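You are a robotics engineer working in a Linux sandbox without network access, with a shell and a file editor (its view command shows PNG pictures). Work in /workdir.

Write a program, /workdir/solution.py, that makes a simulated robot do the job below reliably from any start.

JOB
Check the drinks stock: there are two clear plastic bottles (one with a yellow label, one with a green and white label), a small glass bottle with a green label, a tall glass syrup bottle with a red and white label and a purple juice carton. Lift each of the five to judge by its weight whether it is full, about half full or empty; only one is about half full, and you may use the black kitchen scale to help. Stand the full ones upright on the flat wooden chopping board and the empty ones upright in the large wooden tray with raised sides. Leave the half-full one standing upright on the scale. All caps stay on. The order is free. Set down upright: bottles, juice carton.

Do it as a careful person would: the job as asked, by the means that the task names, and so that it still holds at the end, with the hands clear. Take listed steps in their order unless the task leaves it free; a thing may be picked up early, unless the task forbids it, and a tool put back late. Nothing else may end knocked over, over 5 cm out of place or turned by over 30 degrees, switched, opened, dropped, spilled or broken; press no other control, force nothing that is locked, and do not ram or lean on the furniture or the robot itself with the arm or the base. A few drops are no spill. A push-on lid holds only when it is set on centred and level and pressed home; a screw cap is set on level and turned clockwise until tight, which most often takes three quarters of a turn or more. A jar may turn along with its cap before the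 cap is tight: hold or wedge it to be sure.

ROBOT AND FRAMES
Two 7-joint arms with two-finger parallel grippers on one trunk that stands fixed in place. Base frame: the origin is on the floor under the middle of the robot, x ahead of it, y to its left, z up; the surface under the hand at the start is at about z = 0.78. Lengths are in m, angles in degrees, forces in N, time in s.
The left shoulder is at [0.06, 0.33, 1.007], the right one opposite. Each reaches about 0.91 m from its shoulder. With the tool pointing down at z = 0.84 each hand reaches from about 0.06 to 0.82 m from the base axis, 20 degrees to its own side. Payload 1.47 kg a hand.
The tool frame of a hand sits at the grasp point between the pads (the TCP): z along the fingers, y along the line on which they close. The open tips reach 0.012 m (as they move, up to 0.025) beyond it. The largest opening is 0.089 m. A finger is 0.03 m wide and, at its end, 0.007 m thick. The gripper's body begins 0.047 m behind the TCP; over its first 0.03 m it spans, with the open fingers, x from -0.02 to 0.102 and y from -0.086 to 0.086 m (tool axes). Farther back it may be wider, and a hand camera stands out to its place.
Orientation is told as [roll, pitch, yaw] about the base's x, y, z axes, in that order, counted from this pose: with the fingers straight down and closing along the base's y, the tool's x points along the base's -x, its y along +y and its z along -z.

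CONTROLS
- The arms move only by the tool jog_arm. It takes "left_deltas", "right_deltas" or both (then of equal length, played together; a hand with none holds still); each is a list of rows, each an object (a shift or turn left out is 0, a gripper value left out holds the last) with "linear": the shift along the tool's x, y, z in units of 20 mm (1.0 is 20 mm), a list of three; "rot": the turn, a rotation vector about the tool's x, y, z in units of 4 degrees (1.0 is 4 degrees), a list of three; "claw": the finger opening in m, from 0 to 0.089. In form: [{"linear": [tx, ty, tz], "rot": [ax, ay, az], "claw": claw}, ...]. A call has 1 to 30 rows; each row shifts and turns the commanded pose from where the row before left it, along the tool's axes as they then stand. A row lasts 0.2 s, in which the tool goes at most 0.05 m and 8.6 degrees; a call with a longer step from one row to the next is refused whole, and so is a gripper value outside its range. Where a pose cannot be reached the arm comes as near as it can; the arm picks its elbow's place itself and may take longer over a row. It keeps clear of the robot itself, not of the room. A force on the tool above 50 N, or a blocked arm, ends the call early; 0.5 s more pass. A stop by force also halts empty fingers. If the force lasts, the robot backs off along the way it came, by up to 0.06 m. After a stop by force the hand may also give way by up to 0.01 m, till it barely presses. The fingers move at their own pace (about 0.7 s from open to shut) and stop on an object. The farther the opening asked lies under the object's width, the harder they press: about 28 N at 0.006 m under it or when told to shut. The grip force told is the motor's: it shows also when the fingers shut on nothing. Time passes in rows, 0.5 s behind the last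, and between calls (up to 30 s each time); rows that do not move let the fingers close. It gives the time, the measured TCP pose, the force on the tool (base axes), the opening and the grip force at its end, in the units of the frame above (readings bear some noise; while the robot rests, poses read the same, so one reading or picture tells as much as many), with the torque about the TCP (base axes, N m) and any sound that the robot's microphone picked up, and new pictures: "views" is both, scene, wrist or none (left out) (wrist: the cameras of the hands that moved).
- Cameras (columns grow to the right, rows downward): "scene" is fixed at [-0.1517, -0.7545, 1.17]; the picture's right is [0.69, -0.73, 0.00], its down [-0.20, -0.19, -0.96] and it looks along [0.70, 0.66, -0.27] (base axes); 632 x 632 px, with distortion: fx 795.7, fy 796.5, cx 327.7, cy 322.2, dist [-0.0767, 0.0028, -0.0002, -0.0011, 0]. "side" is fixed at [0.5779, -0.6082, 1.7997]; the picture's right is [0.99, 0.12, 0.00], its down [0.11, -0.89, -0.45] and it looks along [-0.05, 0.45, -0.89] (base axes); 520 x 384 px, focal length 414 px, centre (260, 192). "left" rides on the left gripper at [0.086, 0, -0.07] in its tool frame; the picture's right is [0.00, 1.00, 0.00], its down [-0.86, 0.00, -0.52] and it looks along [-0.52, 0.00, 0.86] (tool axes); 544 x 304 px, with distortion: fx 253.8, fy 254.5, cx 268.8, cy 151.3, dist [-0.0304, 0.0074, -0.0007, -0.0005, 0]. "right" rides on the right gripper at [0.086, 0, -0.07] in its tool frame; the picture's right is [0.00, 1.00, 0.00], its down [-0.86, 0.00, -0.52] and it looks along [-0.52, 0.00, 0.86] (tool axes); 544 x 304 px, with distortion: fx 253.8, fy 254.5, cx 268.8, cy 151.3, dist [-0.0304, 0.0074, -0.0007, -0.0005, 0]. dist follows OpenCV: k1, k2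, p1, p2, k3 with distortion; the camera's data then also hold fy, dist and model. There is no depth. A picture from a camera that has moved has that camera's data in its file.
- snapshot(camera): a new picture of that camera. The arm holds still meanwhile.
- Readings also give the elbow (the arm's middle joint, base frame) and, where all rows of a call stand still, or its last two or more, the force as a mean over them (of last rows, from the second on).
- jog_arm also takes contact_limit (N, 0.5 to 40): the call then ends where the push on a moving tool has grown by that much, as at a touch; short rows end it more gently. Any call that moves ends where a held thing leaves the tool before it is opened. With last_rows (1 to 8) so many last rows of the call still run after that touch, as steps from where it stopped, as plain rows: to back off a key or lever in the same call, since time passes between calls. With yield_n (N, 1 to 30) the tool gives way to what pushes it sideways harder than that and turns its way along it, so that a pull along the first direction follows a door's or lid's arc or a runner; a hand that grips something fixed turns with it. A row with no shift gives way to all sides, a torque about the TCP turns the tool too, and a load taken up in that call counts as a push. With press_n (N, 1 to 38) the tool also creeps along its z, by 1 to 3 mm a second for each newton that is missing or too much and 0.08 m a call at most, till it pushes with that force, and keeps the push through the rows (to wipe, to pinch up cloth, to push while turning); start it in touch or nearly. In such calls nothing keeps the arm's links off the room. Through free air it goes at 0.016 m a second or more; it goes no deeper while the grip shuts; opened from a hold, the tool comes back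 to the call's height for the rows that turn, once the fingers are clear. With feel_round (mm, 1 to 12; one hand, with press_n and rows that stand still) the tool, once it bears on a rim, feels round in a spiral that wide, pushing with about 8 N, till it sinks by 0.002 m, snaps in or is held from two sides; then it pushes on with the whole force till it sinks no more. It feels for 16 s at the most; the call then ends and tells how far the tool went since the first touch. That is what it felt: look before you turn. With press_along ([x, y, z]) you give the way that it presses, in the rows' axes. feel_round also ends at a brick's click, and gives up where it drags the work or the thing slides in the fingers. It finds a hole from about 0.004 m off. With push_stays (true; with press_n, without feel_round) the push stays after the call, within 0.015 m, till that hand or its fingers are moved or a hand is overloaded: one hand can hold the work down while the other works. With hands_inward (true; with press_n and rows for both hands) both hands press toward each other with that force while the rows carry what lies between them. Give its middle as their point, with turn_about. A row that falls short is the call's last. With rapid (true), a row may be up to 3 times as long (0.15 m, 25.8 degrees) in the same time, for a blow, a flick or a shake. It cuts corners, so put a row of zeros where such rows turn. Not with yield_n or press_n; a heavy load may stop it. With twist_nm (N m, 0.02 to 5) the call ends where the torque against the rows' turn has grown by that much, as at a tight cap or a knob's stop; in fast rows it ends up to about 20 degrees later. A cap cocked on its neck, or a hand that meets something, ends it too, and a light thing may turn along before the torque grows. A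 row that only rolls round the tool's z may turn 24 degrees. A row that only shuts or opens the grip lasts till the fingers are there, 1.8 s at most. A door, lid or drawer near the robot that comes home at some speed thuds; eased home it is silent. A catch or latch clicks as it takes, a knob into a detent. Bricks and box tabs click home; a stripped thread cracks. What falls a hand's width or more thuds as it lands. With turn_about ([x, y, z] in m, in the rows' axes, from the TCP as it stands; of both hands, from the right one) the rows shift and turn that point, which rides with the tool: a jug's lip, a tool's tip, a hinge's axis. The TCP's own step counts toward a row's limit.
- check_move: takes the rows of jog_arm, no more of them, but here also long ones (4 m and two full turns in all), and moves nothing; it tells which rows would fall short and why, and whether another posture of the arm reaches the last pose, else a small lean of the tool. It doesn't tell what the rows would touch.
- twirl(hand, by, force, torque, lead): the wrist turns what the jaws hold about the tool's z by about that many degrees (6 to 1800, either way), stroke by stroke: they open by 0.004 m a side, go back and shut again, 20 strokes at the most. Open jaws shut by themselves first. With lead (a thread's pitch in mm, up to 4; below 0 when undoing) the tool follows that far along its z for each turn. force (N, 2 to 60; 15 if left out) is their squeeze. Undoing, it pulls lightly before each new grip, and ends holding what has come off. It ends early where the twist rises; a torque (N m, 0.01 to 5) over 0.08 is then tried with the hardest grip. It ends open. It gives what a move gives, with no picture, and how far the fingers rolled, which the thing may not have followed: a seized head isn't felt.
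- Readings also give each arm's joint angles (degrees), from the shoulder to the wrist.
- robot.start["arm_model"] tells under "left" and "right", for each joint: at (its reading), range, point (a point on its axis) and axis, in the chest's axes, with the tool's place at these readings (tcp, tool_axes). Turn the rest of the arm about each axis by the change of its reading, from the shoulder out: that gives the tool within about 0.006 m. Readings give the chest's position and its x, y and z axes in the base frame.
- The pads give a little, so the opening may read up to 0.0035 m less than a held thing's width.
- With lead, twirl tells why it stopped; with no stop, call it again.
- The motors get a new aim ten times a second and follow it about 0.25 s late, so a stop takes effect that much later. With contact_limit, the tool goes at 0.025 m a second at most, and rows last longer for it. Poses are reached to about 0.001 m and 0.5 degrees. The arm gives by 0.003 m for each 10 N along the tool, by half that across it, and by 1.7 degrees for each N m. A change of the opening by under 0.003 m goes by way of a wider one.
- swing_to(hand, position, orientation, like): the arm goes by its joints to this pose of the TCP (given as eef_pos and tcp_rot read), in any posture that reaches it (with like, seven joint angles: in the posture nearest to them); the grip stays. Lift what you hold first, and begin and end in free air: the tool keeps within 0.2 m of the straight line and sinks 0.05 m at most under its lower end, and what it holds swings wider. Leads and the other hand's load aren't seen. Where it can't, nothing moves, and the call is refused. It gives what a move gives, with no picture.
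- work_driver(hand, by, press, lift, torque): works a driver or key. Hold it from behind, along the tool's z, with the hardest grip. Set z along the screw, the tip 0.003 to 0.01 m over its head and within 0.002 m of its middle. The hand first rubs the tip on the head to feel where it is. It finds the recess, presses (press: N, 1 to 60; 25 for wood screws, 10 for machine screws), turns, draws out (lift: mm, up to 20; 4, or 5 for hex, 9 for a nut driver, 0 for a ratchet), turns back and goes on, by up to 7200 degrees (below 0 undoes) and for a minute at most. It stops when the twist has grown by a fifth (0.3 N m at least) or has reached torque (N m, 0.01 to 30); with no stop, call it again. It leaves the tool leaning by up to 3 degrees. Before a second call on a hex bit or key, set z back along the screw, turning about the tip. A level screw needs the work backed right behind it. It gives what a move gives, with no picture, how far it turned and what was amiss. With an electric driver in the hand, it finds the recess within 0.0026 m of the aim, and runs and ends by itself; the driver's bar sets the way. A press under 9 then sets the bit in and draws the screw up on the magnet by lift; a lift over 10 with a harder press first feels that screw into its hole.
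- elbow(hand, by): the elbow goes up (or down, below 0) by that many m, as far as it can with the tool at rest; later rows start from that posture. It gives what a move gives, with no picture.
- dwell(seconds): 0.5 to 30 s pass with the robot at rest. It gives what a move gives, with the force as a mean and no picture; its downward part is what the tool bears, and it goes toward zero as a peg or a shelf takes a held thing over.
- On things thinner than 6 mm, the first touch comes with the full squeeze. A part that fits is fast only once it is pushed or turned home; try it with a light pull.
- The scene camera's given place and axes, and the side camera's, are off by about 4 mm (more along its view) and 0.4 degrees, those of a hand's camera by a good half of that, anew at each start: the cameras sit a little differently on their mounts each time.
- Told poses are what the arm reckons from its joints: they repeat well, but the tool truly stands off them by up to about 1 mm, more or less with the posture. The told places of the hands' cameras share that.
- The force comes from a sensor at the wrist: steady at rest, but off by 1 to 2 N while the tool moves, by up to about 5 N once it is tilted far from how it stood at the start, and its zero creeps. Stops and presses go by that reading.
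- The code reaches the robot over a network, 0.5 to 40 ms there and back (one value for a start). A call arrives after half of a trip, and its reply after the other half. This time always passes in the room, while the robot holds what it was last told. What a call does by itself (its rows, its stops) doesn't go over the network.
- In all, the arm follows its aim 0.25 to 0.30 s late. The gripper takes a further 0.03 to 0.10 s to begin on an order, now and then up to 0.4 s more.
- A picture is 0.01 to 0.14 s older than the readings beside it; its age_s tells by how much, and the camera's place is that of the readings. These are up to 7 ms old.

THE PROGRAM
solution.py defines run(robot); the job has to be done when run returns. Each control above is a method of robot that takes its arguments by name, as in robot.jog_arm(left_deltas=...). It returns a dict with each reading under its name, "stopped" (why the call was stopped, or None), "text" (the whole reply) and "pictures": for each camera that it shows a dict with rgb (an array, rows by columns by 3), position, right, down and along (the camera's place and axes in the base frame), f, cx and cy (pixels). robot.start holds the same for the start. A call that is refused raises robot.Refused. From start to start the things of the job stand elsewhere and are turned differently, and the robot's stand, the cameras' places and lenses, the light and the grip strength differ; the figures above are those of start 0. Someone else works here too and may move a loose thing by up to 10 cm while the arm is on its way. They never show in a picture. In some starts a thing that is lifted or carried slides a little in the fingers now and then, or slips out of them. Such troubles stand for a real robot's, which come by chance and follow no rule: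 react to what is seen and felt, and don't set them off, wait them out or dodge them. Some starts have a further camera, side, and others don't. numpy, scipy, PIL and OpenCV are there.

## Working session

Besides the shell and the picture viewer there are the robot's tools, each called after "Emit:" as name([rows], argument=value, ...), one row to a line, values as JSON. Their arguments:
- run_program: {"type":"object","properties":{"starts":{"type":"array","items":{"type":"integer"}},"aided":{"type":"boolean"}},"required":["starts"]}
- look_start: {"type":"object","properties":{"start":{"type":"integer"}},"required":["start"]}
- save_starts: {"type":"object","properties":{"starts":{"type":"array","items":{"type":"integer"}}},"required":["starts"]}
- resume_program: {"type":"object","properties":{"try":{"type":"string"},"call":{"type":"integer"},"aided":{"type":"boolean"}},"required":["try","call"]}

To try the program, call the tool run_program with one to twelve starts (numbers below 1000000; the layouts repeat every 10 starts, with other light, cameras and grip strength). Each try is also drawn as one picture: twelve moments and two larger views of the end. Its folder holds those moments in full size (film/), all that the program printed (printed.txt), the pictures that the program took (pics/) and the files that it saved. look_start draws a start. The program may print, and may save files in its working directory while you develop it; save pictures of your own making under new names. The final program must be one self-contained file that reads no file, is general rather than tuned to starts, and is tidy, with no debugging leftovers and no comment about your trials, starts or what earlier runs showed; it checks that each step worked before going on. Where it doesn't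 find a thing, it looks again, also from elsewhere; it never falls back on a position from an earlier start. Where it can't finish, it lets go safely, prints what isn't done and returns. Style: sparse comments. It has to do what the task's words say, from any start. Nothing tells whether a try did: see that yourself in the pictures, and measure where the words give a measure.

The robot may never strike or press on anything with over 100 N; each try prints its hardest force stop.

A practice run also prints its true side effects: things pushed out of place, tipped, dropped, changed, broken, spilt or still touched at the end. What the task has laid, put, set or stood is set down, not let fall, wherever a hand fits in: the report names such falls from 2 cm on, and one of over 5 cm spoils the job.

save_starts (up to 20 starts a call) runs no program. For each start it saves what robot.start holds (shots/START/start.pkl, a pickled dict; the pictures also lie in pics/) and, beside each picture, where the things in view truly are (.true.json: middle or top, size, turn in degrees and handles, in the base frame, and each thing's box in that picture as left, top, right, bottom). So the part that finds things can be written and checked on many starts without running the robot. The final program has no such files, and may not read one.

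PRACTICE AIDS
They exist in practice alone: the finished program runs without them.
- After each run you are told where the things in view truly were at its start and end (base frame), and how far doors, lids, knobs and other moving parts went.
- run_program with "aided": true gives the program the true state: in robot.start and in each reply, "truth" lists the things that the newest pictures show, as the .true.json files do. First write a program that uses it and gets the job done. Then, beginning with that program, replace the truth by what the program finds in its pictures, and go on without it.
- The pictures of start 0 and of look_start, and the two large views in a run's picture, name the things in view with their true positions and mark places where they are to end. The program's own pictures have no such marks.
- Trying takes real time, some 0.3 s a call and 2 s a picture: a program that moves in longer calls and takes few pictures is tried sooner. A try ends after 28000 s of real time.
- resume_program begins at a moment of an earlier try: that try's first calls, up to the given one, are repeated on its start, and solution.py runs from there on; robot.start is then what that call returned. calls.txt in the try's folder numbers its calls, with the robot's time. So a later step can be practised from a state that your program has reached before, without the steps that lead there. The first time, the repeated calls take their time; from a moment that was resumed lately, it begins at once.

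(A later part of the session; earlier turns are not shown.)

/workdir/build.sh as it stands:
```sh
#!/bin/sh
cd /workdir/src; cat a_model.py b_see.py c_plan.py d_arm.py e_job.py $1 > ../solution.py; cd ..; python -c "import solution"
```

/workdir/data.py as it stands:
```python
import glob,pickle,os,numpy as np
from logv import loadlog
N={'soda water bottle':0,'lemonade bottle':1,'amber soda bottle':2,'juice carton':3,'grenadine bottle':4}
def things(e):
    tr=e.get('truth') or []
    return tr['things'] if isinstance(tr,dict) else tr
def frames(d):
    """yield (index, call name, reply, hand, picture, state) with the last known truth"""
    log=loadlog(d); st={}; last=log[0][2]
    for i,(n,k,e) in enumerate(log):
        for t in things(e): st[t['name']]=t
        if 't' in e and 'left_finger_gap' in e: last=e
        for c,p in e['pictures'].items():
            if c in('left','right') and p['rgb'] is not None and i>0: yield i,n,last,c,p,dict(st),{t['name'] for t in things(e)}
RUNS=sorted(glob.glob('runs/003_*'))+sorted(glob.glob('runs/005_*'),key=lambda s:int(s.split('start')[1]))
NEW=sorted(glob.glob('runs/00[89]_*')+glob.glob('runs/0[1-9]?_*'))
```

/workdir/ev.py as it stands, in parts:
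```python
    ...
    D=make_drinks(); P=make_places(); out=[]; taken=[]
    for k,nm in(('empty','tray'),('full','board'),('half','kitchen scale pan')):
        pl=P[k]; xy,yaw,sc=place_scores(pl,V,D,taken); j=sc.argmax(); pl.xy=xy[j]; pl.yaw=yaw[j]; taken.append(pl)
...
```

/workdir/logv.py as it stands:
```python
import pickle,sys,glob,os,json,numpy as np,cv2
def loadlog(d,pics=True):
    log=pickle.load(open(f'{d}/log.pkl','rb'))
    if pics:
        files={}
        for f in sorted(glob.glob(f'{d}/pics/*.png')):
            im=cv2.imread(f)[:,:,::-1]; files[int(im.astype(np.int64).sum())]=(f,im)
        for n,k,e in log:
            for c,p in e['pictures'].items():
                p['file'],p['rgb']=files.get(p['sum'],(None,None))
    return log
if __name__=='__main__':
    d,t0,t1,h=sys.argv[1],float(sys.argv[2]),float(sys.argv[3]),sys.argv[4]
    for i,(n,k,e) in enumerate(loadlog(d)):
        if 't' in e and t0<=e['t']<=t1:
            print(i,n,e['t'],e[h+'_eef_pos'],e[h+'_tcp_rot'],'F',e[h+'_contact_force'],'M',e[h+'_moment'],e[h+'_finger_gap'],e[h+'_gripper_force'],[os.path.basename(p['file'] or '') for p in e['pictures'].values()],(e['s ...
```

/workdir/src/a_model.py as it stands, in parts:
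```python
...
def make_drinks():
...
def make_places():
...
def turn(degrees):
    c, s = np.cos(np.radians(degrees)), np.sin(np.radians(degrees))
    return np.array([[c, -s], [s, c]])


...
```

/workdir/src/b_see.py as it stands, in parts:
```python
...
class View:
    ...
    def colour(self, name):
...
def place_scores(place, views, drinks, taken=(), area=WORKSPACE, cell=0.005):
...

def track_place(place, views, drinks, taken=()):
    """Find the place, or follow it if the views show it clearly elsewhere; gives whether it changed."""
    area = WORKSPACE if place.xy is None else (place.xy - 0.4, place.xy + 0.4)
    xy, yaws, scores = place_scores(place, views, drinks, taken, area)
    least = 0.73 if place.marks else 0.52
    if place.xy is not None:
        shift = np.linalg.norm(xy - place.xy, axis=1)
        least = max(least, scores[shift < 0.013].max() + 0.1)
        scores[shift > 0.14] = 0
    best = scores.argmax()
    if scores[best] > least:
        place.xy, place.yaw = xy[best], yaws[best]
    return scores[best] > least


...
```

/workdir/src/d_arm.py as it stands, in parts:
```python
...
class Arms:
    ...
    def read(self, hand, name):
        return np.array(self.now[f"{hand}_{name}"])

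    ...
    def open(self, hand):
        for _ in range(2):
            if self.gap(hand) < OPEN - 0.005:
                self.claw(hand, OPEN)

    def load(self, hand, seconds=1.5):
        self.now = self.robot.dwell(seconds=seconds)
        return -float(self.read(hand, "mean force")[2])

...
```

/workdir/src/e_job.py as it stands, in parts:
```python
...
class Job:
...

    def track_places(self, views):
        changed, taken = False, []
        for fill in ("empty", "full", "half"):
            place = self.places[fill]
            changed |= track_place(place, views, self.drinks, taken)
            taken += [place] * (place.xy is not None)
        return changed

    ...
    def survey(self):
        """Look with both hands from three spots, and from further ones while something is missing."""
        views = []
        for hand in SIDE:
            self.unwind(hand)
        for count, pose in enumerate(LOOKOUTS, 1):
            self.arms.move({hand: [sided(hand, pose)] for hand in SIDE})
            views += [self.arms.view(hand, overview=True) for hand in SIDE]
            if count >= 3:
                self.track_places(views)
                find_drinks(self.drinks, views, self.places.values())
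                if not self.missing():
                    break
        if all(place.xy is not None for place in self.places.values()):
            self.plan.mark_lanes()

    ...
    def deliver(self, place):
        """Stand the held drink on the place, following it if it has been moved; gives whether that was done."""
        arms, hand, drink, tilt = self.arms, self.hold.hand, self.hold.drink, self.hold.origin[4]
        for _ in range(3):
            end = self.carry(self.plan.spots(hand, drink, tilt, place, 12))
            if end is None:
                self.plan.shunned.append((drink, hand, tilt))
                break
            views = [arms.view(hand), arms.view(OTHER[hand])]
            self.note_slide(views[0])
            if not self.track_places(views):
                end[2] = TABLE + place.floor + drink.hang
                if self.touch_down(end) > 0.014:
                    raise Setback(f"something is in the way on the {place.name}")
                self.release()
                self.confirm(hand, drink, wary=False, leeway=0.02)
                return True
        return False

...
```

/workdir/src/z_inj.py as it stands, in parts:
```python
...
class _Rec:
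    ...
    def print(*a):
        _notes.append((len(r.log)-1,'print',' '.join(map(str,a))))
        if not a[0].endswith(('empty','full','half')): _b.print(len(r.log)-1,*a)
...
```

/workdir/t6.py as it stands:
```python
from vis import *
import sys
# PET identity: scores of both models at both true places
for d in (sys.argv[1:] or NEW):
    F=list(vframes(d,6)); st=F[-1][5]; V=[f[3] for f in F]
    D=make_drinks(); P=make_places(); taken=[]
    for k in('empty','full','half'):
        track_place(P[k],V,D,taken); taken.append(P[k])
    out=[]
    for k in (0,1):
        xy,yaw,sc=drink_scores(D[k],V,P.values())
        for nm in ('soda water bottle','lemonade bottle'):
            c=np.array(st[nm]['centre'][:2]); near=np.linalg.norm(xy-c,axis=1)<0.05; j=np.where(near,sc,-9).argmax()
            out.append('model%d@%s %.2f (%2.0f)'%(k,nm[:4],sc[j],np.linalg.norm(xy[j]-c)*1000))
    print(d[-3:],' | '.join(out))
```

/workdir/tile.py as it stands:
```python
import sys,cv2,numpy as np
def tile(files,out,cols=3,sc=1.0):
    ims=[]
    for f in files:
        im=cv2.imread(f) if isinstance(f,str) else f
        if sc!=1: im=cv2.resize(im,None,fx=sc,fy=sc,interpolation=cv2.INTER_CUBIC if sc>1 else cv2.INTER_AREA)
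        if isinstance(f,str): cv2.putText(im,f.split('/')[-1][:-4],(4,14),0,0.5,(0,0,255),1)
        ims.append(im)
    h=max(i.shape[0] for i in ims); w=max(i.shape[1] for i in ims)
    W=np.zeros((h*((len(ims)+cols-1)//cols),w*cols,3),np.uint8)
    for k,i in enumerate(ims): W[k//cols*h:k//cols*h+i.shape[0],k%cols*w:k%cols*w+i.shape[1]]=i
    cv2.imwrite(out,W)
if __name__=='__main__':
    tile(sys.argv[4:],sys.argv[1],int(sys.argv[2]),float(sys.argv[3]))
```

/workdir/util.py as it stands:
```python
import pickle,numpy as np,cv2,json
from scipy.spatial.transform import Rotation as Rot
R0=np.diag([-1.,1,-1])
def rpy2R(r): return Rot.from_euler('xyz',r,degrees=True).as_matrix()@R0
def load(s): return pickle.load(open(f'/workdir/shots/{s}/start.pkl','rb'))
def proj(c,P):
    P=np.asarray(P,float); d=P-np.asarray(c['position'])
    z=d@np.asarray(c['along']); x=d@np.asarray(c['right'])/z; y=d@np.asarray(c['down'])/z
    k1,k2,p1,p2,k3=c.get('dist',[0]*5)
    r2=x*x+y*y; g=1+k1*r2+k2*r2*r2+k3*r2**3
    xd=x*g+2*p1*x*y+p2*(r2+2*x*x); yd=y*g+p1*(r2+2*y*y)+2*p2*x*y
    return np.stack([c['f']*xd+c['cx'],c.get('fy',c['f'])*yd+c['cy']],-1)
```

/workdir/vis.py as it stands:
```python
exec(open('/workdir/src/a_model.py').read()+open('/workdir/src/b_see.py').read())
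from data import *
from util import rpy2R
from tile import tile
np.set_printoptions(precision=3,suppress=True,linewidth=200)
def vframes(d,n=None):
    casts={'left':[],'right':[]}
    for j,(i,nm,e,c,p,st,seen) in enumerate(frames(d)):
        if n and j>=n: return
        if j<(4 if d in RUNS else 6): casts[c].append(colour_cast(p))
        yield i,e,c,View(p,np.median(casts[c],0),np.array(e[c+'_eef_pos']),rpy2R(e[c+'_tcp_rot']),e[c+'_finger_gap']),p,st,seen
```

```bash
cd /workdir && cat > t8.py <<'E'
from vis import *
import sys
TN={'empty':'tray','full':'board','half':'kitchen scale pan'}
for d in (sys.argv[1:] or NEW[1:]):
    F=list(vframes(d)); out=''
    for a,b in zip(F,F[1:]):
        i,e,c,v,p,st,seen=a
        if not(e[c+'_gripper_force']>5 and b[2]!=c and b[0]==i+1): continue
        D=make_drinks(); P=make_places()
        for nm,k in N.items():
            D[k].xy=np.array(st[nm]['centre'][:2]); D[k].yaw=st[nm]['yaw']; D[k].foot=st[nm]['centre'][2]-(D[k].height-0.004)/2
        for k,nm in TN.items(): P[k].xy=np.array(st[nm]['top'][:2])-[0.018*(k=='half'),0]; P[k].yaw=st[nm]['yaw']+90*(k=='half')
        tcp=np.array(e[c+'_eef_pos'][:2]); tgt=min(P,key=lambda k:np.linalg.norm(P[k].xy-tcp))
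        pl=P[tgt]; taken=[P[k] for k in list(TN)[:list(TN).index(tgt)]]
        xy,yaw,sc=place_scores(pl,[v,b[3]],D,taken,(pl.xy-0.4,pl.xy+0.4))
        r=np.linalg.norm(xy-pl.xy,axis=1); s0=sc[r<0.013].max(); alt=sc[(r>=0.013)&(r<0.14)].max()
        dd=[[s0-sc[np.linalg.norm(xy-pl.xy-turn(an)@[m,0],axis=1)<0.013].max() for an in range(0,360,45)] for m in(0.04,0.08)]
        out+=f' |{pl.name[0]}{c[0]} {s0:.2f} {alt-s0:+.2f} {min(dd[0]):.2f} {min(dd[1]):.2f}'
    print(d[-3:],out)
E
python t8.py; python logv.py runs/011_start6 200 230 right | cut -c1-200
```

```text
t21  |tl 0.45 +0.06 0.07 -0.05 |tr 0.30 +0.06 -0.06 -0.02 |br 0.84 -0.06 0.16 0.29 |br 0.54 -0.01 0.03 0.10 |sr 0.73 -0.04 0.26 0.17
t22  |tl 0.61 -0.01 0.06 0.15 |bl 0.24 +0.05 -0.01 -0.02 |tr 0.43 +0.04 -0.02 0.03 |bl 0.29 +0.04 -0.02 -0.03 |sl 0.90 -0.20 0.49 0.54
t20  |tl 0.57 -0.02 0.10 0.11 |tr 0.28 +0.08 -0.08 -0.04 |br 0.62 -0.05 0.14 0.24 |br 0.67 -0.04 0.17 0.30 |sr 0.85 -0.10 0.38 0.37
t23  |tr 0.42 +0.05 -0.05 -0.02 |tr 0.29 +0.06 -0.03 -0.05 |br 0.72 -0.05 0.12 0.19 |br 0.58 -0.03 0.08 0.15 |sr 0.31 +0.14 -0.02 -0.05
t24  |tr 0.44 +0.01 -0.01 0.05 |tr 0.27 +0.10 -0.10 -0.08 |br 0.56 -0.05 0.10 0.19 |br 0.72 -0.09 0.17 0.29 |sr 0.78 -0.19 0.34 0.22
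t25  |tl 0.58 -0.01 0.02 0.13 |tr 0.36 +0.06 -0.05 -0.00 |br 0.78 -0.07 0.13 0.28 |bl 0.28 +0.02 0.02 0.06 |sl 0.85 -0.10 0.37 0.40
t26  |tl 0.63 -0.02 0.06 0.15 |tr 0.41 +0.02 -0.01 0.04 |br 0.78 -0.05 0.13 0.24 |bl 0.60 -0.02 0.07 0.15 |sr 0.57 -0.10 0.21 0.16
t27  |tr 0.41 +0.05 -0.04 -0.02 |br 0.76 -0.05 0.13 0.23 |br 0.58 -0.03 0.08 0.13 |tl 0.56 -0.02 0.07 0.06 |sr 0.78 -0.20 0.38 0.45
t28  |sl 0.88 -0.20 0.33 0.32 |tr 0.42 +0.01 -0.01 0.01 |tr 0.42 +0.02 -0.02 0.01 |br 0.60 -0.04 0.12 0.21 |br 0.57 -0.02 0.06 0.13 |tr 0.34 +0.06 -0.05 0.02 |br 0.70 -0.09 0.20 0.29 |br 0.73 -0.08 0.18 0.26 |sr 0.88 -0.28 0.43 0.35
t29  |tl 0.59 -0.02 0.05 0.13 |br 0.64 -0.07 0.15 0.26 |bl 0.47 -0.04 0.11 0.21 |sl 0.71 -0.09 0.33 0.25 |sl 0.75 -0.10 0.34 0.28 |tl 0.53 +0.01 0.01 0.07
t31  |tl 0.57 -0.02 0.07 0.08 |tl 0.59 -0.02 0.07 0.10 |br 0.81 -0.08 0.19 0.29 |tl 0.53 -0.02 0.06 0.02 |sr 0.86 -0.18 0.35 0.30 |sr 0.82 -0.19 0.35 0.29 |br 0.49 -0.01 0.04 0.14
rt6  |tr 0.48 +0.04 -0.03 0.04 |tr 0.46 +0.05 -0.04 0.06 |br 0.74 -0.05 0.10 0.19 |sl 0.76 -0.14 0.35 0.28 |br 0.59 -0.02 0.05 0.12 |tl 0.58 -0.02 0.06 0.15 |tl 0.55 -0.02 0.06 0.13 |sr 0.60 -0.11 0.25 0.25
134 jog_arm 204.5 [0.3763, 0.4113, 0.992] [0.0, 40.1, -112.8] F [1.1, -0.6, -3.0] M [0.1, 0.13, 0.11] 0.03 27.9 []  []
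137 jog_arm 208.8 [0.3761, 0.4114, 0.9528] [0.0, 40.1, -113.3] F [1.5, -0.3, -1.4] M [0.03, 0.12, 0.12] 0.03 28.3 [] stopped in row 15 (right hand): the force on the tool changed by as much as was ask
138 jog_arm 210.0 [0.3761, 0.4113, 0.953] [0.0, 40.1, -113.3] F [1.3, -0.7, 0.9] M [0.02, 0.1, 0.09] 0.0352 0.8 []  []
139 jog_arm 211.3 [0.3761, 0.4113, 0.9526] [0.0, 40.0, -113.3] F [1.2, -0.4, 0.5] M [0.02, 0.15, 0.11] 0.0887 0.1 []  []
140 jog_arm 214.5 [0.364, 0.3838, 1.1601] [0.0, 40.0, -113.3] F [1.0, -0.2, 0.1] M [0.05, 0.13, 0.09] 0.0887 0.1 []  []
142 jog_arm 216.5 [0.364, 0.3829, 1.1995] [0.0, 40.3, -113.2] F [0.9, 0.0, 0.2] M [0.0, 0.11, 0.08] 0.0887 0.1 []  []
143 jog_arm 222.2 [0.4002, -0.2387, 1.3025] [0.3, 28.1, -169.9] F [0.6, -0.5, 0.3] M [0.06, 0.1, 0.03] 0.0887 0.1 []  []
146 jog_arm 224.6 [0.56, -0.1999, 1.3102] [-0.2, 35.8, -165.2] F [0.9, -0.6, -0.1] M [0.09, 0.09, 0.06] 0.0887 0.0 []  []
149 jog_arm 227.6 [0.7203, -0.1691, 1.2605] [0.2, 45.0, -164.7] F [1.0, -0.8, 0.3] M [0.1, 0.12, 0.1] 0.0887 0.1 []  []
```

```bash
cd /workdir && python - <<'E'
s=open('src/b_see.py').read()
s=s.replace('''def track_place(place, views, drinks, taken=()):
    """Find the place, or follow it if the views show it clearly elsewhere; gives whether it changed."""''','''def track_place(place, views, drinks, taken, margin):
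    """Find the place, or follow it if it scores better elsewhere by the margin; gives whether it changed."""''')
s=s.replace("scores[shift < 0.013].max() + 0.1)","scores[shift < 0.013].max() + margin)")
open('src/b_see.py','w').write(s)
s=open('src/e_job.py').read()
s=s.replace("def track_places(self, views):","def track_places(self, views, margin):")
s=s.replace("track_place(place, views, self.drinks, taken)","track_place(place, views, self.drinks, taken, margin)")
s=s.replace("                self.track_places(views)\n","                self.track_places(views, 0.01)\n")
s=s.replace("if not self.track_places(views):","if not self.track_places(views, 0.1):")
open('src/e_job.py','w').write(s)
E
sed -i 's/track_place(P\[k\],V,D,taken)/track_place(P[k],V,D,taken,0)/' t6.py; ./build.sh z_dev.py
```

```text
(no output)
```

Emit:
run_program(starts=[30,32,33,34,35,36,37,38,39,41])

```text
start 30: the program ran to its end; ended at 205 s after 136 calls; force stops 0; side effects: none; picture: runs/012_start30/film.png
truly, at the start (base frame, m): soda water bottle middle [0.401, -0.114, 0.886], turned 114.0 degrees; tray top [0.545, -0.33, 0.789], turned 0.0 degrees; lemonade bottle middle [0.55, -0.11, 0.896], turned -90.0 degrees; amber soda bottle middle [0.61, 0.0, 0.862], turned -90.0 degrees; board top [0.404, 0.301, 0.796], turned 3.0 degrees; juice carton middle [0.648, -0.095, 0.896], turned 41.0 degrees; grenadine bottle middle [0.821, -0.098, 0.929], turned 98.0 degrees; kitchen scale pan top [0.438, 0.03, 0.798], turned -90.0 degrees; lid middle [0.401, -0.114, 0.99], turned 114.0 degrees; lid middle [0.55, -0.11, 1.008], turned -90.0 degrees; lid middle [0.648, -0.095, 1.011], turned 41.0 degrees; kitchen scale tare button middle [0.334, -0.025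, 0.799], slid to -0.0 (shut 0.0, open 0.002); kitchen scale middle [0.42, 0.03, 0.789], turned -90.0 degrees; wooden tray middle [0.545, -0.33, 0.811], turned 0.0 degrees; wooden board middle [0.404, 0.301, 0.788], turned 3.0 degrees
truly, at the end (base frame, m): soda water bottle middle [0.621, -0.372, 0.895], turned 77.0 degrees; tray top [0.545, -0.33, 0.789], turned 0.0 degrees; lemonade bottle middle [0.472, -0.29, 0.905], turned -109.0 degrees; amber soda bottle middle [0.338, 0.276, 0.878], turned -56.0 degrees; board top [0.404, 0.301, 0.796], turned 3.0 degrees; juice carton middle [0.469, 0.307, 0.912], turned 58.0 degrees; grenadine bottle middle [0.438, 0.031, 0.947], turned 120.0 degrees; kitchen scale pan top [0.438, 0.03, 0.798], turned -90.0 degrees; lid middle [0.469, 0.307, 1.027], turned 58.0 degrees; lid middle [0.472, -0.29, 1.017], turned -109.0 degrees; lid middle [0.621, -0.372, 0.999], turned 77.0 degrees
truly, parts that move: kitchen scale tare button slides from 0 (shut) to 2 (open) mm: -0 at the start, -0 to -0 on the way, -0 at the end; right table drawer slides from 0 (shut) to 320 (open) mm: 0 at the start, 0 to 0 on the way, 0 at the end
136 All five drinks stand where they belong.

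start 32: the program ran to its end; ended at 230 s after 139 calls; force stops 0; side effects: none; picture: runs/012_start32/film.png
truly, at the start (base frame, m): soda water bottle middle [0.42, -0.06, 0.886], turned -90.0 degrees; tray top [0.528, -0.303, 0.789], turned -177.0 degrees; lemonade bottle middle [0.585, -0.055, 0.896], turned 175.0 degrees; amber soda bottle middle [0.566, 0.212, 0.862], turned 75.0 degrees; board top [0.471, 0.398, 0.796], turned -1.0 degrees; juice carton middle [0.735, -0.039, 0.896], turned 63.0 degrees; grenadine bottle middle [0.841, 0.035, 0.929], turned -22.0 degrees; kitchen scale pan top [0.488, 0.08, 0.798], turned -90.0 degrees; lid middle [0.42, -0.06, 0.99], turned -90.0 degrees; lid middle [0.585, -0.055, 1.008], turned 175.0 degrees; kitchen scale middle [0.47, 0.08, 0.789], turned -90.0 degrees; kitchen scale tare button middle [0.384, 0.025, 0.799], slid to -0.0 (shut 0.0, open 0.002); wooden board middle [0.471, 0.398, 0.788], turned -1.0 degrees; wooden tray middle [0.528, -0.303, 0.811], turned -177.0 degrees; lid middle [0.735, -0.039, 1.011], turned 63.0 degrees; teaspoon middle [0.773, 0.299, 0.845], turned -105.0 degrees
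truly, at the end (base frame, m): soda water bottle middle [0.45, -0.27, 0.895], turned -100.0 degrees; tray top [0.528, -0.303, 0.789], turned -177.0 degrees; lemonade bottle middle [0.597, -0.262, 0.905], turned 155.0 degrees; amber soda bottle middle [0.408, 0.398, 0.878], turned 92.0 degrees; board top [0.471, 0.398, 0.796], turned -1.0 degrees; juice carton middle [0.542, 0.4, 0.912], turned 98.0 degrees; grenadine bottle middle [0.491, 0.079, 0.947], turned -33.0 degrees; kitchen scale pan top [0.488, 0.08, 0.798], turned -90.0 degrees; lid middle [0.542, 0.4, 1.027], turned 98.0 degrees; lid middle [0.45, -0.27, 0.999], turned -100.0 degrees
truly, parts that move: kitchen scale tare button slides from 0 (shut) to 2 (open) mm: -0 at the start, -0 to -0 on the way, -0 at the end; right table drawer slides from 0 (shut) to 320 (open) mm: 0 at the start, 0 to 0 on the way, 0 at the end
139 All five drinks stand where they belong.

start 33: the program ran to its end; ended at 202 s after 133 calls; force stops 0; side effects: none; picture: runs/012_start33/film.png
truly, at the start (base frame, m): soda water bottle middle [0.47, -0.119, 0.886], turned -92.0 degrees; tray top [0.576, -0.365, 0.789], turned 7.0 degrees; lemonade bottle middle [0.6, -0.11, 0.896], turned -90.0 degrees; amber soda bottle middle [0.687, -0.009, 0.862], turned 98.0 degrees; board top [0.459, 0.297, 0.796], turned 103.0 degrees; juice carton middle [0.692, -0.115, 0.896], turned -14.0 degrees; grenadine bottle middle [0.842, -0.046, 0.929], turned 69.0 degrees; kitchen scale pan top [0.488, 0.03, 0.798], turned -90.0 degrees; lid middle [0.47, -0.119, 0.99], turned -92.0 degrees; lid middle [0.6, -0.11, 1.008], turned -90.0 degrees; lid middle [0.692, -0.115, 1.011], turned -14.0 degrees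; kitchen scale tare button middle [0.384, -0.025, 0.799], slid to -0.0 (shut 0.0, open 0.002); kitchen scale middle [0.47, 0.03, 0.789], turned -90.0 degrees; wooden board middle [0.459, 0.297, 0.788], turned 103.0 degrees
truly, at the end (base frame, m): soda water bottle middle [0.464, -0.342, 0.895], turned -121.0 degrees; tray top [0.576, -0.365, 0.789], turned 7.0 degrees; lemonade bottle middle [0.613, -0.325, 0.905], turned -97.0 degrees; amber soda bottle middle [0.473, 0.234, 0.878], turned 125.0 degrees; board top [0.459, 0.297, 0.796], turned 103.0 degrees; juice carton middle [0.448, 0.364, 0.912], turned 60.0 degrees; grenadine bottle middle [0.492, 0.036, 0.947], turned 85.0 degrees; kitchen scale pan top [0.488, 0.03, 0.798], turned -90.0 degrees; lid middle [0.448, 0.364, 1.027], turned 60.0 degrees; lid middle [0.464, -0.342, 0.999], turned -121.0 degrees; lid middle [0.613, -0.325, 1.017], turned -97.0 degrees
truly, parts that move: kitchen scale tare button slides from 0 (shut) to 2 (open) mm: -0 at the start, -0 to -0 on the way, -0 at the end; right table drawer slides from 0 (shut) to 320 (open) mm: 0 at the start, 0 to 0 on the way, 0 at the end
133 All five drinks stand where they belong.

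start 34: the program ran to its end; ended at 240 s after 162 calls; force stops 0; side effects: none; picture: runs/012_start34/film.png
truly, at the start (base frame, m): soda water bottle middle [0.443, -0.175, 0.886], turned -9.0 degrees; tray top [0.553, -0.387, 0.789], turned 0.0 degrees; lemonade bottle middle [0.54, -0.161, 0.896], turned 68.0 degrees; amber soda bottle middle [0.738, -0.05, 0.862], turned 113.0 degrees; board top [0.456, 0.255, 0.796], turned -80.0 degrees; juice carton middle [0.756, -0.16, 0.896], turned -33.0 degrees; grenadine bottle middle [0.863, -0.116, 0.929], turned 169.0 degrees; kitchen scale pan top [0.488, -0.02, 0.798], turned -90.0 degrees; lid middle [0.443, -0.175, 0.99], turned -9.0 degrees; lid middle [0.54, -0.161, 1.008], turned 68.0 degrees; kitchen scale middle [0.47, -0.02, 0.789], turned -90.0 degrees; kitchen scale tare button middle [0.384, -0.075, 0.799], slid to -0.0 (shut 0.0, open 0.002); wooden board middle [0.456, 0.255, 0.788], turned -80.0 degrees; lid middle [0.756, -0.16, 1.011], turned -33.0 degrees; wooden tray middle [0.553, -0.387, 0.811], turned 0.0 degrees
truly, at the end (base frame, m): soda water bottle middle [0.481, -0.344, 0.895], turned -34.0 degrees; tray top [0.553, -0.387, 0.789], turned 0.0 degrees; lemonade bottle middle [0.63, -0.346, 0.905], turned 47.0 degrees; amber soda bottle middle [0.466, 0.187, 0.878], turned 145.0 degrees; board top [0.456, 0.255, 0.796], turned -80.0 degrees; juice carton middle [0.442, 0.317, 0.912], turned -31.0 degrees; grenadine bottle middle [0.489, -0.021, 0.947], turned -162.0 degrees; kitchen scale pan top [0.488, -0.02, 0.798], turned -90.0 degrees; lid middle [0.442, 0.317, 1.027], turned -31.0 degrees; lid middle [0.481, -0.344, 0.999], turned -34.0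 degrees; ribbed glass middle [0.45, 0.97, 1.388], turned -90.0 degrees; lid middle [0.63, -0.346, 1.017], turned 47.0 degrees
truly, parts that move: kitchen scale tare button slides from 0 (shut) to 2 (open) mm: -0 at the start, -0 to -0 on the way, -0 at the end; right table drawer slides from 0 (shut) to 320 (open) mm: 0 at the start, 0 to 0 on the way, 0 at the end
36 Setback: the plastic bottle with the green label is not where it was
162 All five drinks stand where they belong.

start 35: the program ran to its end; ended at 226 s after 137 calls; force stops 0; side effects: none; picture: runs/012_start35/film.png
truly, at the start (base frame, m): soda water bottle middle [0.392, -0.112, 0.886], turned -43.0 degrees; tray top [0.545, -0.33, 0.789], turned 0.0 degrees; lemonade bottle middle [0.505, -0.115, 0.896], turned 73.0 degrees; amber soda bottle middle [0.678, -0.008, 0.862], turned -61.0 degrees; board top [0.428, 0.343, 0.796], turned 77.0 degrees; juice carton middle [0.701, -0.108, 0.896], turned -2.0 degrees; grenadine bottle middle [0.774, -0.006, 0.929], turned 72.0 degrees; kitchen scale pan top [0.438, 0.03, 0.798], turned -90.0 degrees; lid middle [0.392, -0.112, 0.99], turned -43.0 degrees; lid middle [0.505, -0.115, 1.008], turned 73.0 degrees; kitchen scale tare button middle [0.334, -0.025, 0.799], slid to -0.0 (shut 0.0, open 0.002); lid middle [0.701, -0.108, 1.011], turned -2.0 degrees; kitchen scale middle [0.42, 0.03, 0.789], turned -90.0 degrees; wooden board middle [0.428, 0.343, 0.788], turned 77.0 degrees; wooden tray middle [0.545, -0.33, 0.811], turned 0.0 degrees; lid middle [0.774, -0.006, 1.071], turned 72.0 degrees
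truly, at the end (base frame, m): soda water bottle middle [0.62, -0.368, 0.895], turned -65.0 degrees; tray top [0.545, -0.33, 0.789], turned 0.0 degrees; lemonade bottle middle [0.466, -0.29, 0.905], turned 61.0 degrees; amber soda bottle middle [0.47, 0.408, 0.878], turned -80.0 degrees; board top [0.428, 0.343, 0.796], turned 77.0 degrees; juice carton middle [0.421, 0.281, 0.912], turned 59.0 degrees; grenadine bottle middle [0.438, 0.028, 0.947], turned 66.0 degrees; kitchen scale pan top [0.438, 0.03, 0.798], turned -90.0 degrees; lid middle [0.421, 0.281, 1.027], turned 59.0 degrees; lid middle [0.466, -0.29, 1.017], turned 61.0 degrees; lid middle [0.62, -0.368, 0.999], turned -65.0 degrees
truly, parts that move: kitchen scale tare button slides from 0 (shut) to 2 (open) mm: -0 at the start, -0 to -0 on the way, -0 at the end
137 All five drinks stand where they belong.

start 36: the program ran to its end; ended at 226 s after 138 calls; force stops 0; side effects: none; picture: runs/012_start36/film.png
truly, at the start (base frame, m): soda water bottle middle [0.424, -0.068, 0.886], turned -126.0 degrees; tray top [0.545, -0.28, 0.789], turned 0.0 degrees; lemonade bottle middle [0.595, -0.048, 0.896], turned -45.0 degrees; amber soda bottle middle [0.701, 0.043, 0.862], turned -122.0 degrees; board top [0.42, 0.33, 0.796], turned -90.0 degrees; juice carton middle [0.69, -0.05, 0.896], turned -90.0 degrees; grenadine bottle middle [0.804, -0.052, 0.929], turned -31.0 degrees; kitchen scale pan top [0.438, 0.08, 0.798], turned -90.0 degrees; lid middle [0.424, -0.068, 0.99], turned -126.0 degrees; lid middle [0.595, -0.048, 1.008], turned -45.0 degrees; lid middle [0.69, -0.05, 1.011], turned -90.0 degrees; kitchen scale middle [0.42, 0.08, 0.789], turned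 -90.0 degrees; kitchen scale tare button middle [0.334, 0.025, 0.799], slid to -0.0 (shut 0.0, open 0.002); wooden board middle [0.42, 0.33, 0.788], turned -90.0 degrees; wooden tray middle [0.545, -0.28, 0.811], turned 0.0 degrees
truly, at the end (base frame, m): soda water bottle middle [0.473, -0.238, 0.895], turned -133.0 degrees; tray top [0.545, -0.28, 0.789], turned 0.0 degrees; lemonade bottle middle [0.621, -0.242, 0.905], turned -34.0 degrees; amber soda bottle middle [0.398, 0.408, 0.878], turned -116.0 degrees; board top [0.42, 0.33, 0.796], turned -90.0 degrees; juice carton middle [0.423, 0.266, 0.912], turned -32.0 degrees; grenadine bottle middle [0.437, 0.081, 0.947], turned -4.0 degrees; kitchen scale pan top [0.438, 0.08, 0.798], turned -90.0 degrees; lid middle [0.423, 0.266, 1.027], turned -32.0 degrees
truly, parts that move: kitchen scale tare button slides from 0 (shut) to 2 (open) mm: -0 at the start, -0 to -0 on the way, -0 at the end; right table drawer slides from 0 (shut) to 320 (open) mm: 0 at the start, 0 to 0 on the way, 0 at the end
138 All five drinks stand where they belong.

start 37: the program ran to its end; ended at 226 s after 142 calls; force stops 0; side effects: none; picture: runs/012_start37/film.png
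truly, at the start (base frame, m): soda water bottle middle [0.347, -0.131, 0.886], turned 0.0 degrees; tray top [0.545, -0.33, 0.789], turned 0.0 degrees; lemonade bottle middle [0.534, -0.117, 0.896], turned 178.0 degrees; amber soda bottle middle [0.588, -0.012, 0.862], turned 30.0 degrees; board top [0.406, 0.32, 0.796], turned -80.0 degrees; juice carton middle [0.679, -0.025, 0.896], turned -173.0 degrees; grenadine bottle middle [0.811, -0.095, 0.929], turned 124.0 degrees; kitchen scale pan top [0.438, 0.03, 0.798], turned -90.0 degrees; lid middle [0.347, -0.131, 0.99], turned 0.0 degrees; lid middle [0.534, -0.117, 1.008], turned 178.0 degrees; lid middle [0.679, -0.025, 1.011], turned -173.0 degrees; kitchen scale middle [0.42, 0.03, 0.789], turned -90.0 degrees; kitchen scale tare button middle [0.334, -0.025, 0.799], slid to -0.0 (shut 0.0, open 0.002); wooden board middle [0.406, 0.32, 0.788], turned -80.0 degrees
truly, at the end (base frame, m): soda water bottle middle [0.625, -0.294, 0.895], turned 10.0 degrees; tray top [0.545, -0.33, 0.789], turned 0.0 degrees; lemonade bottle middle [0.472, -0.291, 0.905], turned 159.0 degrees; amber soda bottle middle [0.344, 0.394, 0.878], turned 22.0 degrees; board top [0.406, 0.32, 0.796], turned -80.0 degrees; juice carton middle [0.415, 0.258, 0.912], turned -121.0 degrees; grenadine bottle middle [0.441, 0.037, 0.947], turned 150.0 degrees; kitchen scale pan top [0.438, 0.03, 0.798], turned -90.0 degrees; lid middle [0.472, -0.291, 1.017], turned 159.0 degrees; lid middle [0.415, 0.258, 1.027], turned -121.0 degrees
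truly, parts that move: kitchen scale tare button slides from 0 (shut) to 2 (open) mm: -0 at the start, -0 to -0 on the way, -0 at the end
142 All five drinks stand where they belong.

start 38: the program ran to its end; ended at 260 s after 165 calls; force stops 0; side effects: none; picture: runs/012_start38/film.png
truly, at the start (base frame, m): soda water bottle middle [0.429, -0.106, 0.886], turned 87.0 degrees; tray top [0.568, -0.374, 0.789], turned 177.0 degrees; lemonade bottle middle [0.558, -0.113, 0.896], turned -118.0 degrees; amber soda bottle middle [0.703, 0.0, 0.862], turned 169.0 degrees; board top [0.42, 0.28, 0.796], turned -90.0 degrees; juice carton middle [0.652, -0.125, 0.896], turned 88.0 degrees; grenadine bottle middle [0.773, -0.15, 0.929], turned 98.0 degrees; kitchen scale pan top [0.438, 0.03, 0.798], turned -90.0 degrees; lid middle [0.429, -0.106, 0.99], turned 87.0 degrees; lid middle [0.558, -0.113, 1.008], turned -118.0 degrees; kitchen scale middle [0.42, 0.03, 0.789], turned -90.0 degrees; lid middle [0.652, -0.125, 1.011], turned 88.0 degrees; wooden board middle [0.42, 0.28, 0.788], turned -90.0 degrees; kitchen scale tare button middle [0.334, -0.025, 0.799], slid to -0.0 (shut 0.0, open 0.002); lid middle [0.773, -0.15, 1.071], turned 98.0 degrees
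truly, at the end (base frame, m): soda water bottle middle [0.496, -0.329, 0.895], turned 55.0 degrees; tray top [0.568, -0.374, 0.789], turned 177.0 degrees; lemonade bottle middle [0.646, -0.337, 0.905], turned -112.0 degrees; amber soda bottle middle [0.424, 0.212, 0.878], turned -165.0 degrees; board top [0.42, 0.28, 0.796], turned -90.0 degrees; juice carton middle [0.424, 0.343, 0.912], turned 151.0 degrees; grenadine bottle middle [0.437, 0.029, 0.947], turned 119.0 degrees; kitchen scale pan top [0.438, 0.03, 0.798], turned -90.0 degrees; lid middle [0.424, 0.343, 1.027], turned 151.0 degrees; lid middle [0.496, -0.329, 0.999], turned 55.0 degrees
truly, parts that move: kitchen scale tare button slides from 0 (shut) to 2 (open) mm: -0 at the start, -0 to -0 on the way, -0 at the end; right table drawer slides from 0 (shut) to 320 (open) mm: 0 at the start, 0 to 0 on the way, 0 at the end
165 All five drinks stand where they belong.

start 39: the program ran to its end; ended at 235 s after 141 calls; force stops 0; side effects: none; picture: runs/012_start39/film.png
truly, at the start (base frame, m): soda water bottle middle [0.282, -0.169, 0.886], turned -78.0 degrees; tray top [0.495, -0.38, 0.789], turned 0.0 degrees; lemonade bottle middle [0.54, -0.161, 0.896], turned 75.0 degrees; amber soda bottle middle [0.626, -0.051, 0.862], turned 145.0 degrees; board top [0.374, 0.289, 0.796], turned -81.0 degrees; juice carton middle [0.716, -0.176, 0.896], turned 93.0 degrees; grenadine bottle middle [0.762, -0.066, 0.929], turned -112.0 degrees; kitchen scale pan top [0.388, -0.02, 0.798], turned -90.0 degrees; lid middle [0.282, -0.169, 0.99], turned -78.0 degrees; lid middle [0.54, -0.161, 1.008], turned 75.0 degrees; kitchen scale middle [0.37, -0.02, 0.789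], turned -90.0 degrees; kitchen scale tare button middle [0.284, -0.075, 0.799], slid to -0.0 (shut 0.0, open 0.002); wooden board middle [0.374, 0.289, 0.788], turned -81.0 degrees; lid middle [0.762, -0.066, 1.071], turned -112.0 degrees; teaspoon middle [0.673, 0.199, 0.845], turned -105.0 degrees; lid middle [0.716, -0.176, 1.011], turned 93.0 degrees
truly, at the end (base frame, m): soda water bottle middle [0.421, -0.329, 0.895], turned -74.0 degrees; tray top [0.495, -0.38, 0.789], turned 0.0 degrees; lemonade bottle middle [0.57, -0.343, 0.905], turned 53.0 degrees; amber soda bottle middle [0.372, 0.352, 0.878], turned -176.0 degrees; board top [0.374, 0.289, 0.796], turned -81.0 degrees; juice carton middle [0.392, 0.226, 0.912], turned 149.0 degrees; grenadine bottle middle [0.391, -0.016, 0.947], turned -129.0 degrees; kitchen scale pan top [0.388, -0.02, 0.798], turned -90.0 degrees; lid middle [0.421, -0.329, 0.999], turned -74.0 degrees; lid middle [0.57, -0.343, 1.017], turned 53.0 degrees; lid middle [0.392, 0.226, 1.027], turned 149.0 degrees
truly, parts that move: kitchen scale tare button slides from 0 (shut) to 2 (open) mm: -0 at the start, -0 to -0 on the way, -0 at the end; right table drawer slides from 0 (shut) to 320 (open) mm: 0 at the start, 0 to 0 on the way, 0 at the end; left table drawer slides from 0 (shut) to 320 (open) mm: 0 at the start, 0 to 0 on the way, 0 at the end
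141 All five drinks stand where they belong.

start 41: the program ran to its end; ended at 217 s after 139 calls; force stops 0; side effects: none; picture: runs/012_start41/film.png
truly, at the start (base frame, m): soda water bottle middle [0.484, -0.112, 0.886], turned 56.0 degrees; tray top [0.595, -0.33, 0.789], turned 0.0 degrees; lemonade bottle middle [0.6, -0.11, 0.896], turned -90.0 degrees; amber soda bottle middle [0.684, -0.014, 0.862], turned 84.0 degrees; board top [0.476, 0.309, 0.796], turned 95.0 degrees; juice carton middle [0.842, -0.002, 0.896], turned 98.0 degrees; grenadine bottle middle [0.851, -0.106, 0.929], turned -75.0 degrees; kitchen scale pan top [0.488, 0.03, 0.798], turned -90.0 degrees; lid middle [0.484, -0.112, 0.99], turned 56.0 degrees; lid middle [0.6, -0.11, 1.008], turned -90.0 degrees; kitchen scale tare button middle [0.384, -0.025, 0.799], slid to -0.0 (shut 0.0, open 0.002); kitchen scale middle [0.47, 0.03, 0.789], turned -90.0 degrees; wooden board middle [0.476, 0.309, 0.788], turned 95.0 degrees
truly, at the end (base frame, m): soda water bottle middle [0.519, -0.281, 0.895], turned 49.0 degrees; tray top [0.595, -0.33, 0.789], turned 0.0 degrees; lemonade bottle middle [0.672, -0.281, 0.905], turned -108.0 degrees; amber soda bottle middle [0.486, 0.24, 0.878], turned 111.0 degrees; board top [0.476, 0.309, 0.796], turned 95.0 degrees; juice carton middle [0.47, 0.372, 0.912], turned 149.0 degrees; grenadine bottle middle [0.491, 0.034, 0.947], turned -51.0 degrees; kitchen scale pan top [0.488, 0.03, 0.798], turned -90.0 degrees; lid middle [0.47, 0.372, 1.027], turned 149.0 degrees; lid middle [0.519, -0.281, 0.999], turned 49.0 degrees
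truly, parts that move: kitchen scale tare button slides from 0 (shut) to 2 (open) mm: -0 at the start, -0 to -0 on the way, -0 at the end; right table drawer slides from 0 (shut) to 320 (open) mm: 0 at the start, 0 to 0 on the way, 0 at the end
139 All five drinks stand where they belong.
```

```bash
cd /workdir && cp solution.py good_dev_012.py && python rep.py runs/012_start* | grep -v survey
```

```text
== runs/012_start30 137 calls 205.4 s
 14 PET yellow r t40 c0.1 sl0 W44g,empty path(up85 h42 l19) sl0 td1
 36 PET green r t40 c0.11 sl2 W27g,empty path(up87 h59 l26) sl2 td-2
 57 juice carton r t40 c0.25 sl1 W332g,full path(up87 h71 l22) sl5 td-5
 78 small glass r t40 c0.31 sl0 W345g,full path(up85 h49 l32) sl0 td0
 99 syrup r t56 c0.16 sl2 W1101g,half path(up60 h75 l32) sl2 td-0
== runs/012_start32 140 calls 230.2 s
 14 PET green l t40 c0.1 sl2 W43g,empty path(up87 h109 l27) sl0 td1
 36 small glass r t40 c0.11 sl1 W348g,full path(up58 h124 l26) sl4 td-4
 58 juice carton l t40 c0.13 sl0 W291g,full path(up57 h50 l27) sl7 td-2
 81 PET yellow r t40 c4.1 sl1 W52g,empty path(up86 h82 l23) sl0 td0
 103 syrup l t56 c0.16 sl1 W1113g,half path(up59 h161 l31) sl4 td-2
== runs/012_start33 134 calls 202.0 s
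 14 PET green r t40 c0.1 sl0 W66g,empty path(up85 h83 l28) sl1 td-1
 36 PET yellow r t40 c0.25 sl0 W60g,empty path(up85 h43 l24) sl0 td1
 57 juice carton r t40 c0.33 sl0 W310g,full path(up85 h72 l25) sl0 td0
 79 small glass r t40 c0.31 sl1 W381g,full path(up86 h51 l36) sl3 td-3
 100 syrup r t56 c0.16 sl2 W1084g,half path(up60 h119 l31) sl2 td-0 swingr
== runs/012_start34 163 calls 240.2 s
 14 PET green r t40 c0.08 sl0 W23g,empty path(up85 h53 l23) sl0 td1 [36 Setback: the PET green is not where it was]
 55 PET yellow r t40 c0.08 sl1 W25g,empty path(up86 h83 l28) sl0 td0
 77 juice carton r t40 c0.61 sl0 W320g,full path(up85 h55 l23) sl0 td1
 99 small glass r t40 c0.26 sl0 W351g,full path(up86 h49 l40) sl2 td-0
 120 syrup r t56 c0.16 sl4 W1097g,half path(up65 h101 l30) sl6 td0
== runs/012_start35 138 calls 226.0 s
 14 PET yellow l t40 c0.08 sl1 W48g,empty path(up86 h80 l25) sl1 td-1
 36 PET green r t40 c0.16 sl0 W31g,empty path(up85 h55 l26) sl1 td-0
 59 juice carton r t40 c0.29 sl0 W330g,full path(up85 h60 l22) sl2 td2
 80 small glass l t56 c0.68 sl0 W363g,full path(up190 h32 l25) sl7 td-2
 103 syrup l t56 c0.16 swingr sl1 W1097g,half path(up60 h85 l31) sl10 td-1
== runs/012_start36 139 calls 226.1 s
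 14 PET green l t40 c0.11 sl0 W32g,empty path(up85 h123 l23) sl3 td-3
 36 PET yellow r t40 c0.27 sl1 W24g,empty path(up86 h46 l26) sl0 td1
 58 juice carton r t40 c0.41 sl1 W326g,full path(up87 h64 l24) sl12 td-11
 79 small glass l t30 c0.56 sl0 W356g,full path(up85 h24 l22) sl2 td0
 102 syrup r t56 c0.16 swingr sl1 W1100g,half path(up59 h85 l32) sl2 td-2 PLACEMOVED
== runs/012_start37 143 calls 225.7 s
 14 PET yellow r t40 c0.12 sl1 W34g,empty path(up86 h103 l23) sl0 td-1
 36 juice carton r t40 c0.14 sl0 W318g,full path(up86 h66 l22) sl1 td-1
 58 small glass r t40 c0.39 sl0 W364g,full path(up85 h27 l22) sl0 td1
 79 PET green l t48 c0.4 sl1 W37g,empty path(up85 h65 l17) sl0 td-0
 102 syrup r t56 c0.16 swingl sl2 W1122g,half path(up60 h79 l31) sl0 td1
== runs/012_start38 166 calls 259.8 s
 14 PET green r t40 c0.1 sl1 W52g,empty path(up86 h74 l24) sl3 td-2
 36 PET yellow r t40 c0.26 sl0 W64g,empty path(up85 h43 l25) sl0 td0
 57 juice carton r t40 c0.24 sl11 W286g,full td-11
 73 small glass l t56 c1.07 sl2 W318g,full td-2
 90 juice carton r t40 c0.02 sl6 W281g,full path(up91 h78 l31) sl14 td-13
 112 small glass r t40 c0.05 sl0 W384g,full path(up86 h54 l40) sl0 td2
 133 syrup r t56 c0.16 sl0 W1116g,half path(up58 h110 l31) sl4 td-1
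== runs/012_start39 142 calls 235.3 s
 14 PET yellow r t40 c0.08 sl1 W50g,empty path(up86 h117 l26) sl0 td-1
 36 small glass r t40 c0.17 sl1 W341g,full path(up57 h56 l26) sl3 td-2
 57 PET green l t40 c0.2 sl0 W39g,empty path(up86 h99 l8) sl1 td-1
 80 juice carton r t40 c0.48 sl2 W313g,full path(up88 h51 l15) sl1 td-1
 103 syrup l t56 c0.16 sl2 W1095g,half path(up60 h63 l32) sl1 td-0
== runs/012_start41 140 calls 217.1 s
 14 PET green l t40 c0.08 sl0 W51g,empty path(up85 h55 l23) sl1 td-0
 36 PET yellow r t40 c0.12 sl1 W23g,empty path(up87 h83 l25) sl0 td0
 59 small glass r t40 c0.21 sl0 W336g,full path(up86 h89 l38) sl5 td-4
 80 juice carton r t56 c2.66 sl1 W329g,full path(up86 h26 l21) sl2 td-2
 102 syrup r t56 c0.16 sl0 W1121g,half path(up59 h84 l29) sl1 td-1
```

```bash
cd /workdir && python - <<'E'
import pickle,numpy as np
np.set_printoptions(precision=3,suppress=True,linewidth=220)
for d,lo,hi in (('runs/012_start39',57,79),('runs/010_start27',80,100),('runs/012_start34',30,56)):
    for n in pickle.load(open(d+'/notes.pkl','rb')):
        if lo<=n[0]<=hi and n[1] in('carry_path','survey','choose'): print(n)
from logv import loadlog
log=loadlog('runs/012_start34')
print([(i,[p['file'][-14:] for p in e['pictures'].values()]) for i,(n,k,e) in enumerate(log) if 28<i<56 and e['pictures']])
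E
```

```text
(57, 'choose', ('plastic bottle with the green label', 'left', array([  0.289,  -0.16 ,   0.987, -64.951,  40.   ]), np.float64(0.2)))
(71, 'carry_path', (array([[  0.283,  -0.169,   1.021, -65.1  ,  40.1  ],
       [  0.3  ,  -0.15 ,   1.032, -63.435,  40.1  ],
       [  0.35 ,  -0.15 ,   1.072, -58.861,  40.1  ],
       [  0.4  ,  -0.225,   1.072, -58.508,  40.1  ],
       [  0.422,  -0.331,   1.036, -61.284,  40.   ]]), 0.09920518701214107, 0.007548766460583778))
(80, 'choose', ('plastic bottle with the green label', 'left', array([  0.352,  -0.127,   0.987, -57.423,  48.   ]), np.float64(0.4)))
(94, 'carry_path', (array([[  0.348,  -0.131,   1.022, -57.477,  48.   ],
       [  0.35 ,  -0.1  ,   1.032, -56.004,  48.   ],
       [  0.475,  -0.125,   1.072, -47.632,  48.   ],
       [  0.625,  -0.275,   1.072, -46.958,  48.   ],
       [  0.63 ,  -0.285,   1.036, -47.175,  48.   ]]), 0.06628213084718348, 0.006599999999999641))
(55, 'survey', [('plastic bottle with the green label', array([ 0.484, -0.343]), np.float64(0.0)), ('plastic bottle with the yellow label', array([ 0.544, -0.16 ]), np.float64(0.0)), ('small glass bottle', array([ 0.742, -0.052]), np.float64(0.0)), ('juice carton', array([ 0.76, -0.16]), np.float64(60.0)), ('syrup bottle', array([ 0.868, -0.118]), np.float64(0.0)), ('board', array([0.46 , 0.255]), np.float64(99.0)), ('scale', array([ 0.475, -0.02 ]), np.float64(0.0)), ('tray', array([ 0.56 , -0.385]), np.float64(0.0))])
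(55, 'choose', ('plastic bottle with the yellow label', 'right', array([ 0.544, -0.16 ,  1.006, 19.353, 40.   ]), np.float64(0.08)))
[(30, ['/037_right.png']), (31, ['s/038_left.png']), (36, ['/044_right.png']), (39, ['s/048_left.png']), (40, ['/049_right.png']), (42, ['s/052_left.png']), (43, ['/053_right.png']), (45, ['s/055_left.png']), (46, ['/056_right.png']), (48, ['s/059_left.png']), (49, ['/060_right.png']), (51, ['s/062_left.png']), (52, ['/063_right.png']), (54, ['s/066_left.png']), (55, ['/067_right.png'])]
```

```bash
cd /workdir && cat > t9.py <<'E'
from vis import *
import sys
d=sys.argv[1]; idx=[int(a) for a in sys.argv[3:]]; col=sys.argv[2]
ims=[]
for i,e,c,v,p,st,seen in vframes(d):
    if i in idx:
        m=v.colour(col); im=p['rgb'][:,:,::-1].copy()
        ims.append(np.hstack([im,cv2.cvtColor((m*255).astype(np.uint8),cv2.COLOR_GRAY2BGR)]))
cv2.imwrite('/tmp/o.png',np.vstack(ims))
E
python t9.py runs/012_start34 yellow 36 40 43
```

```text
(no output)
```

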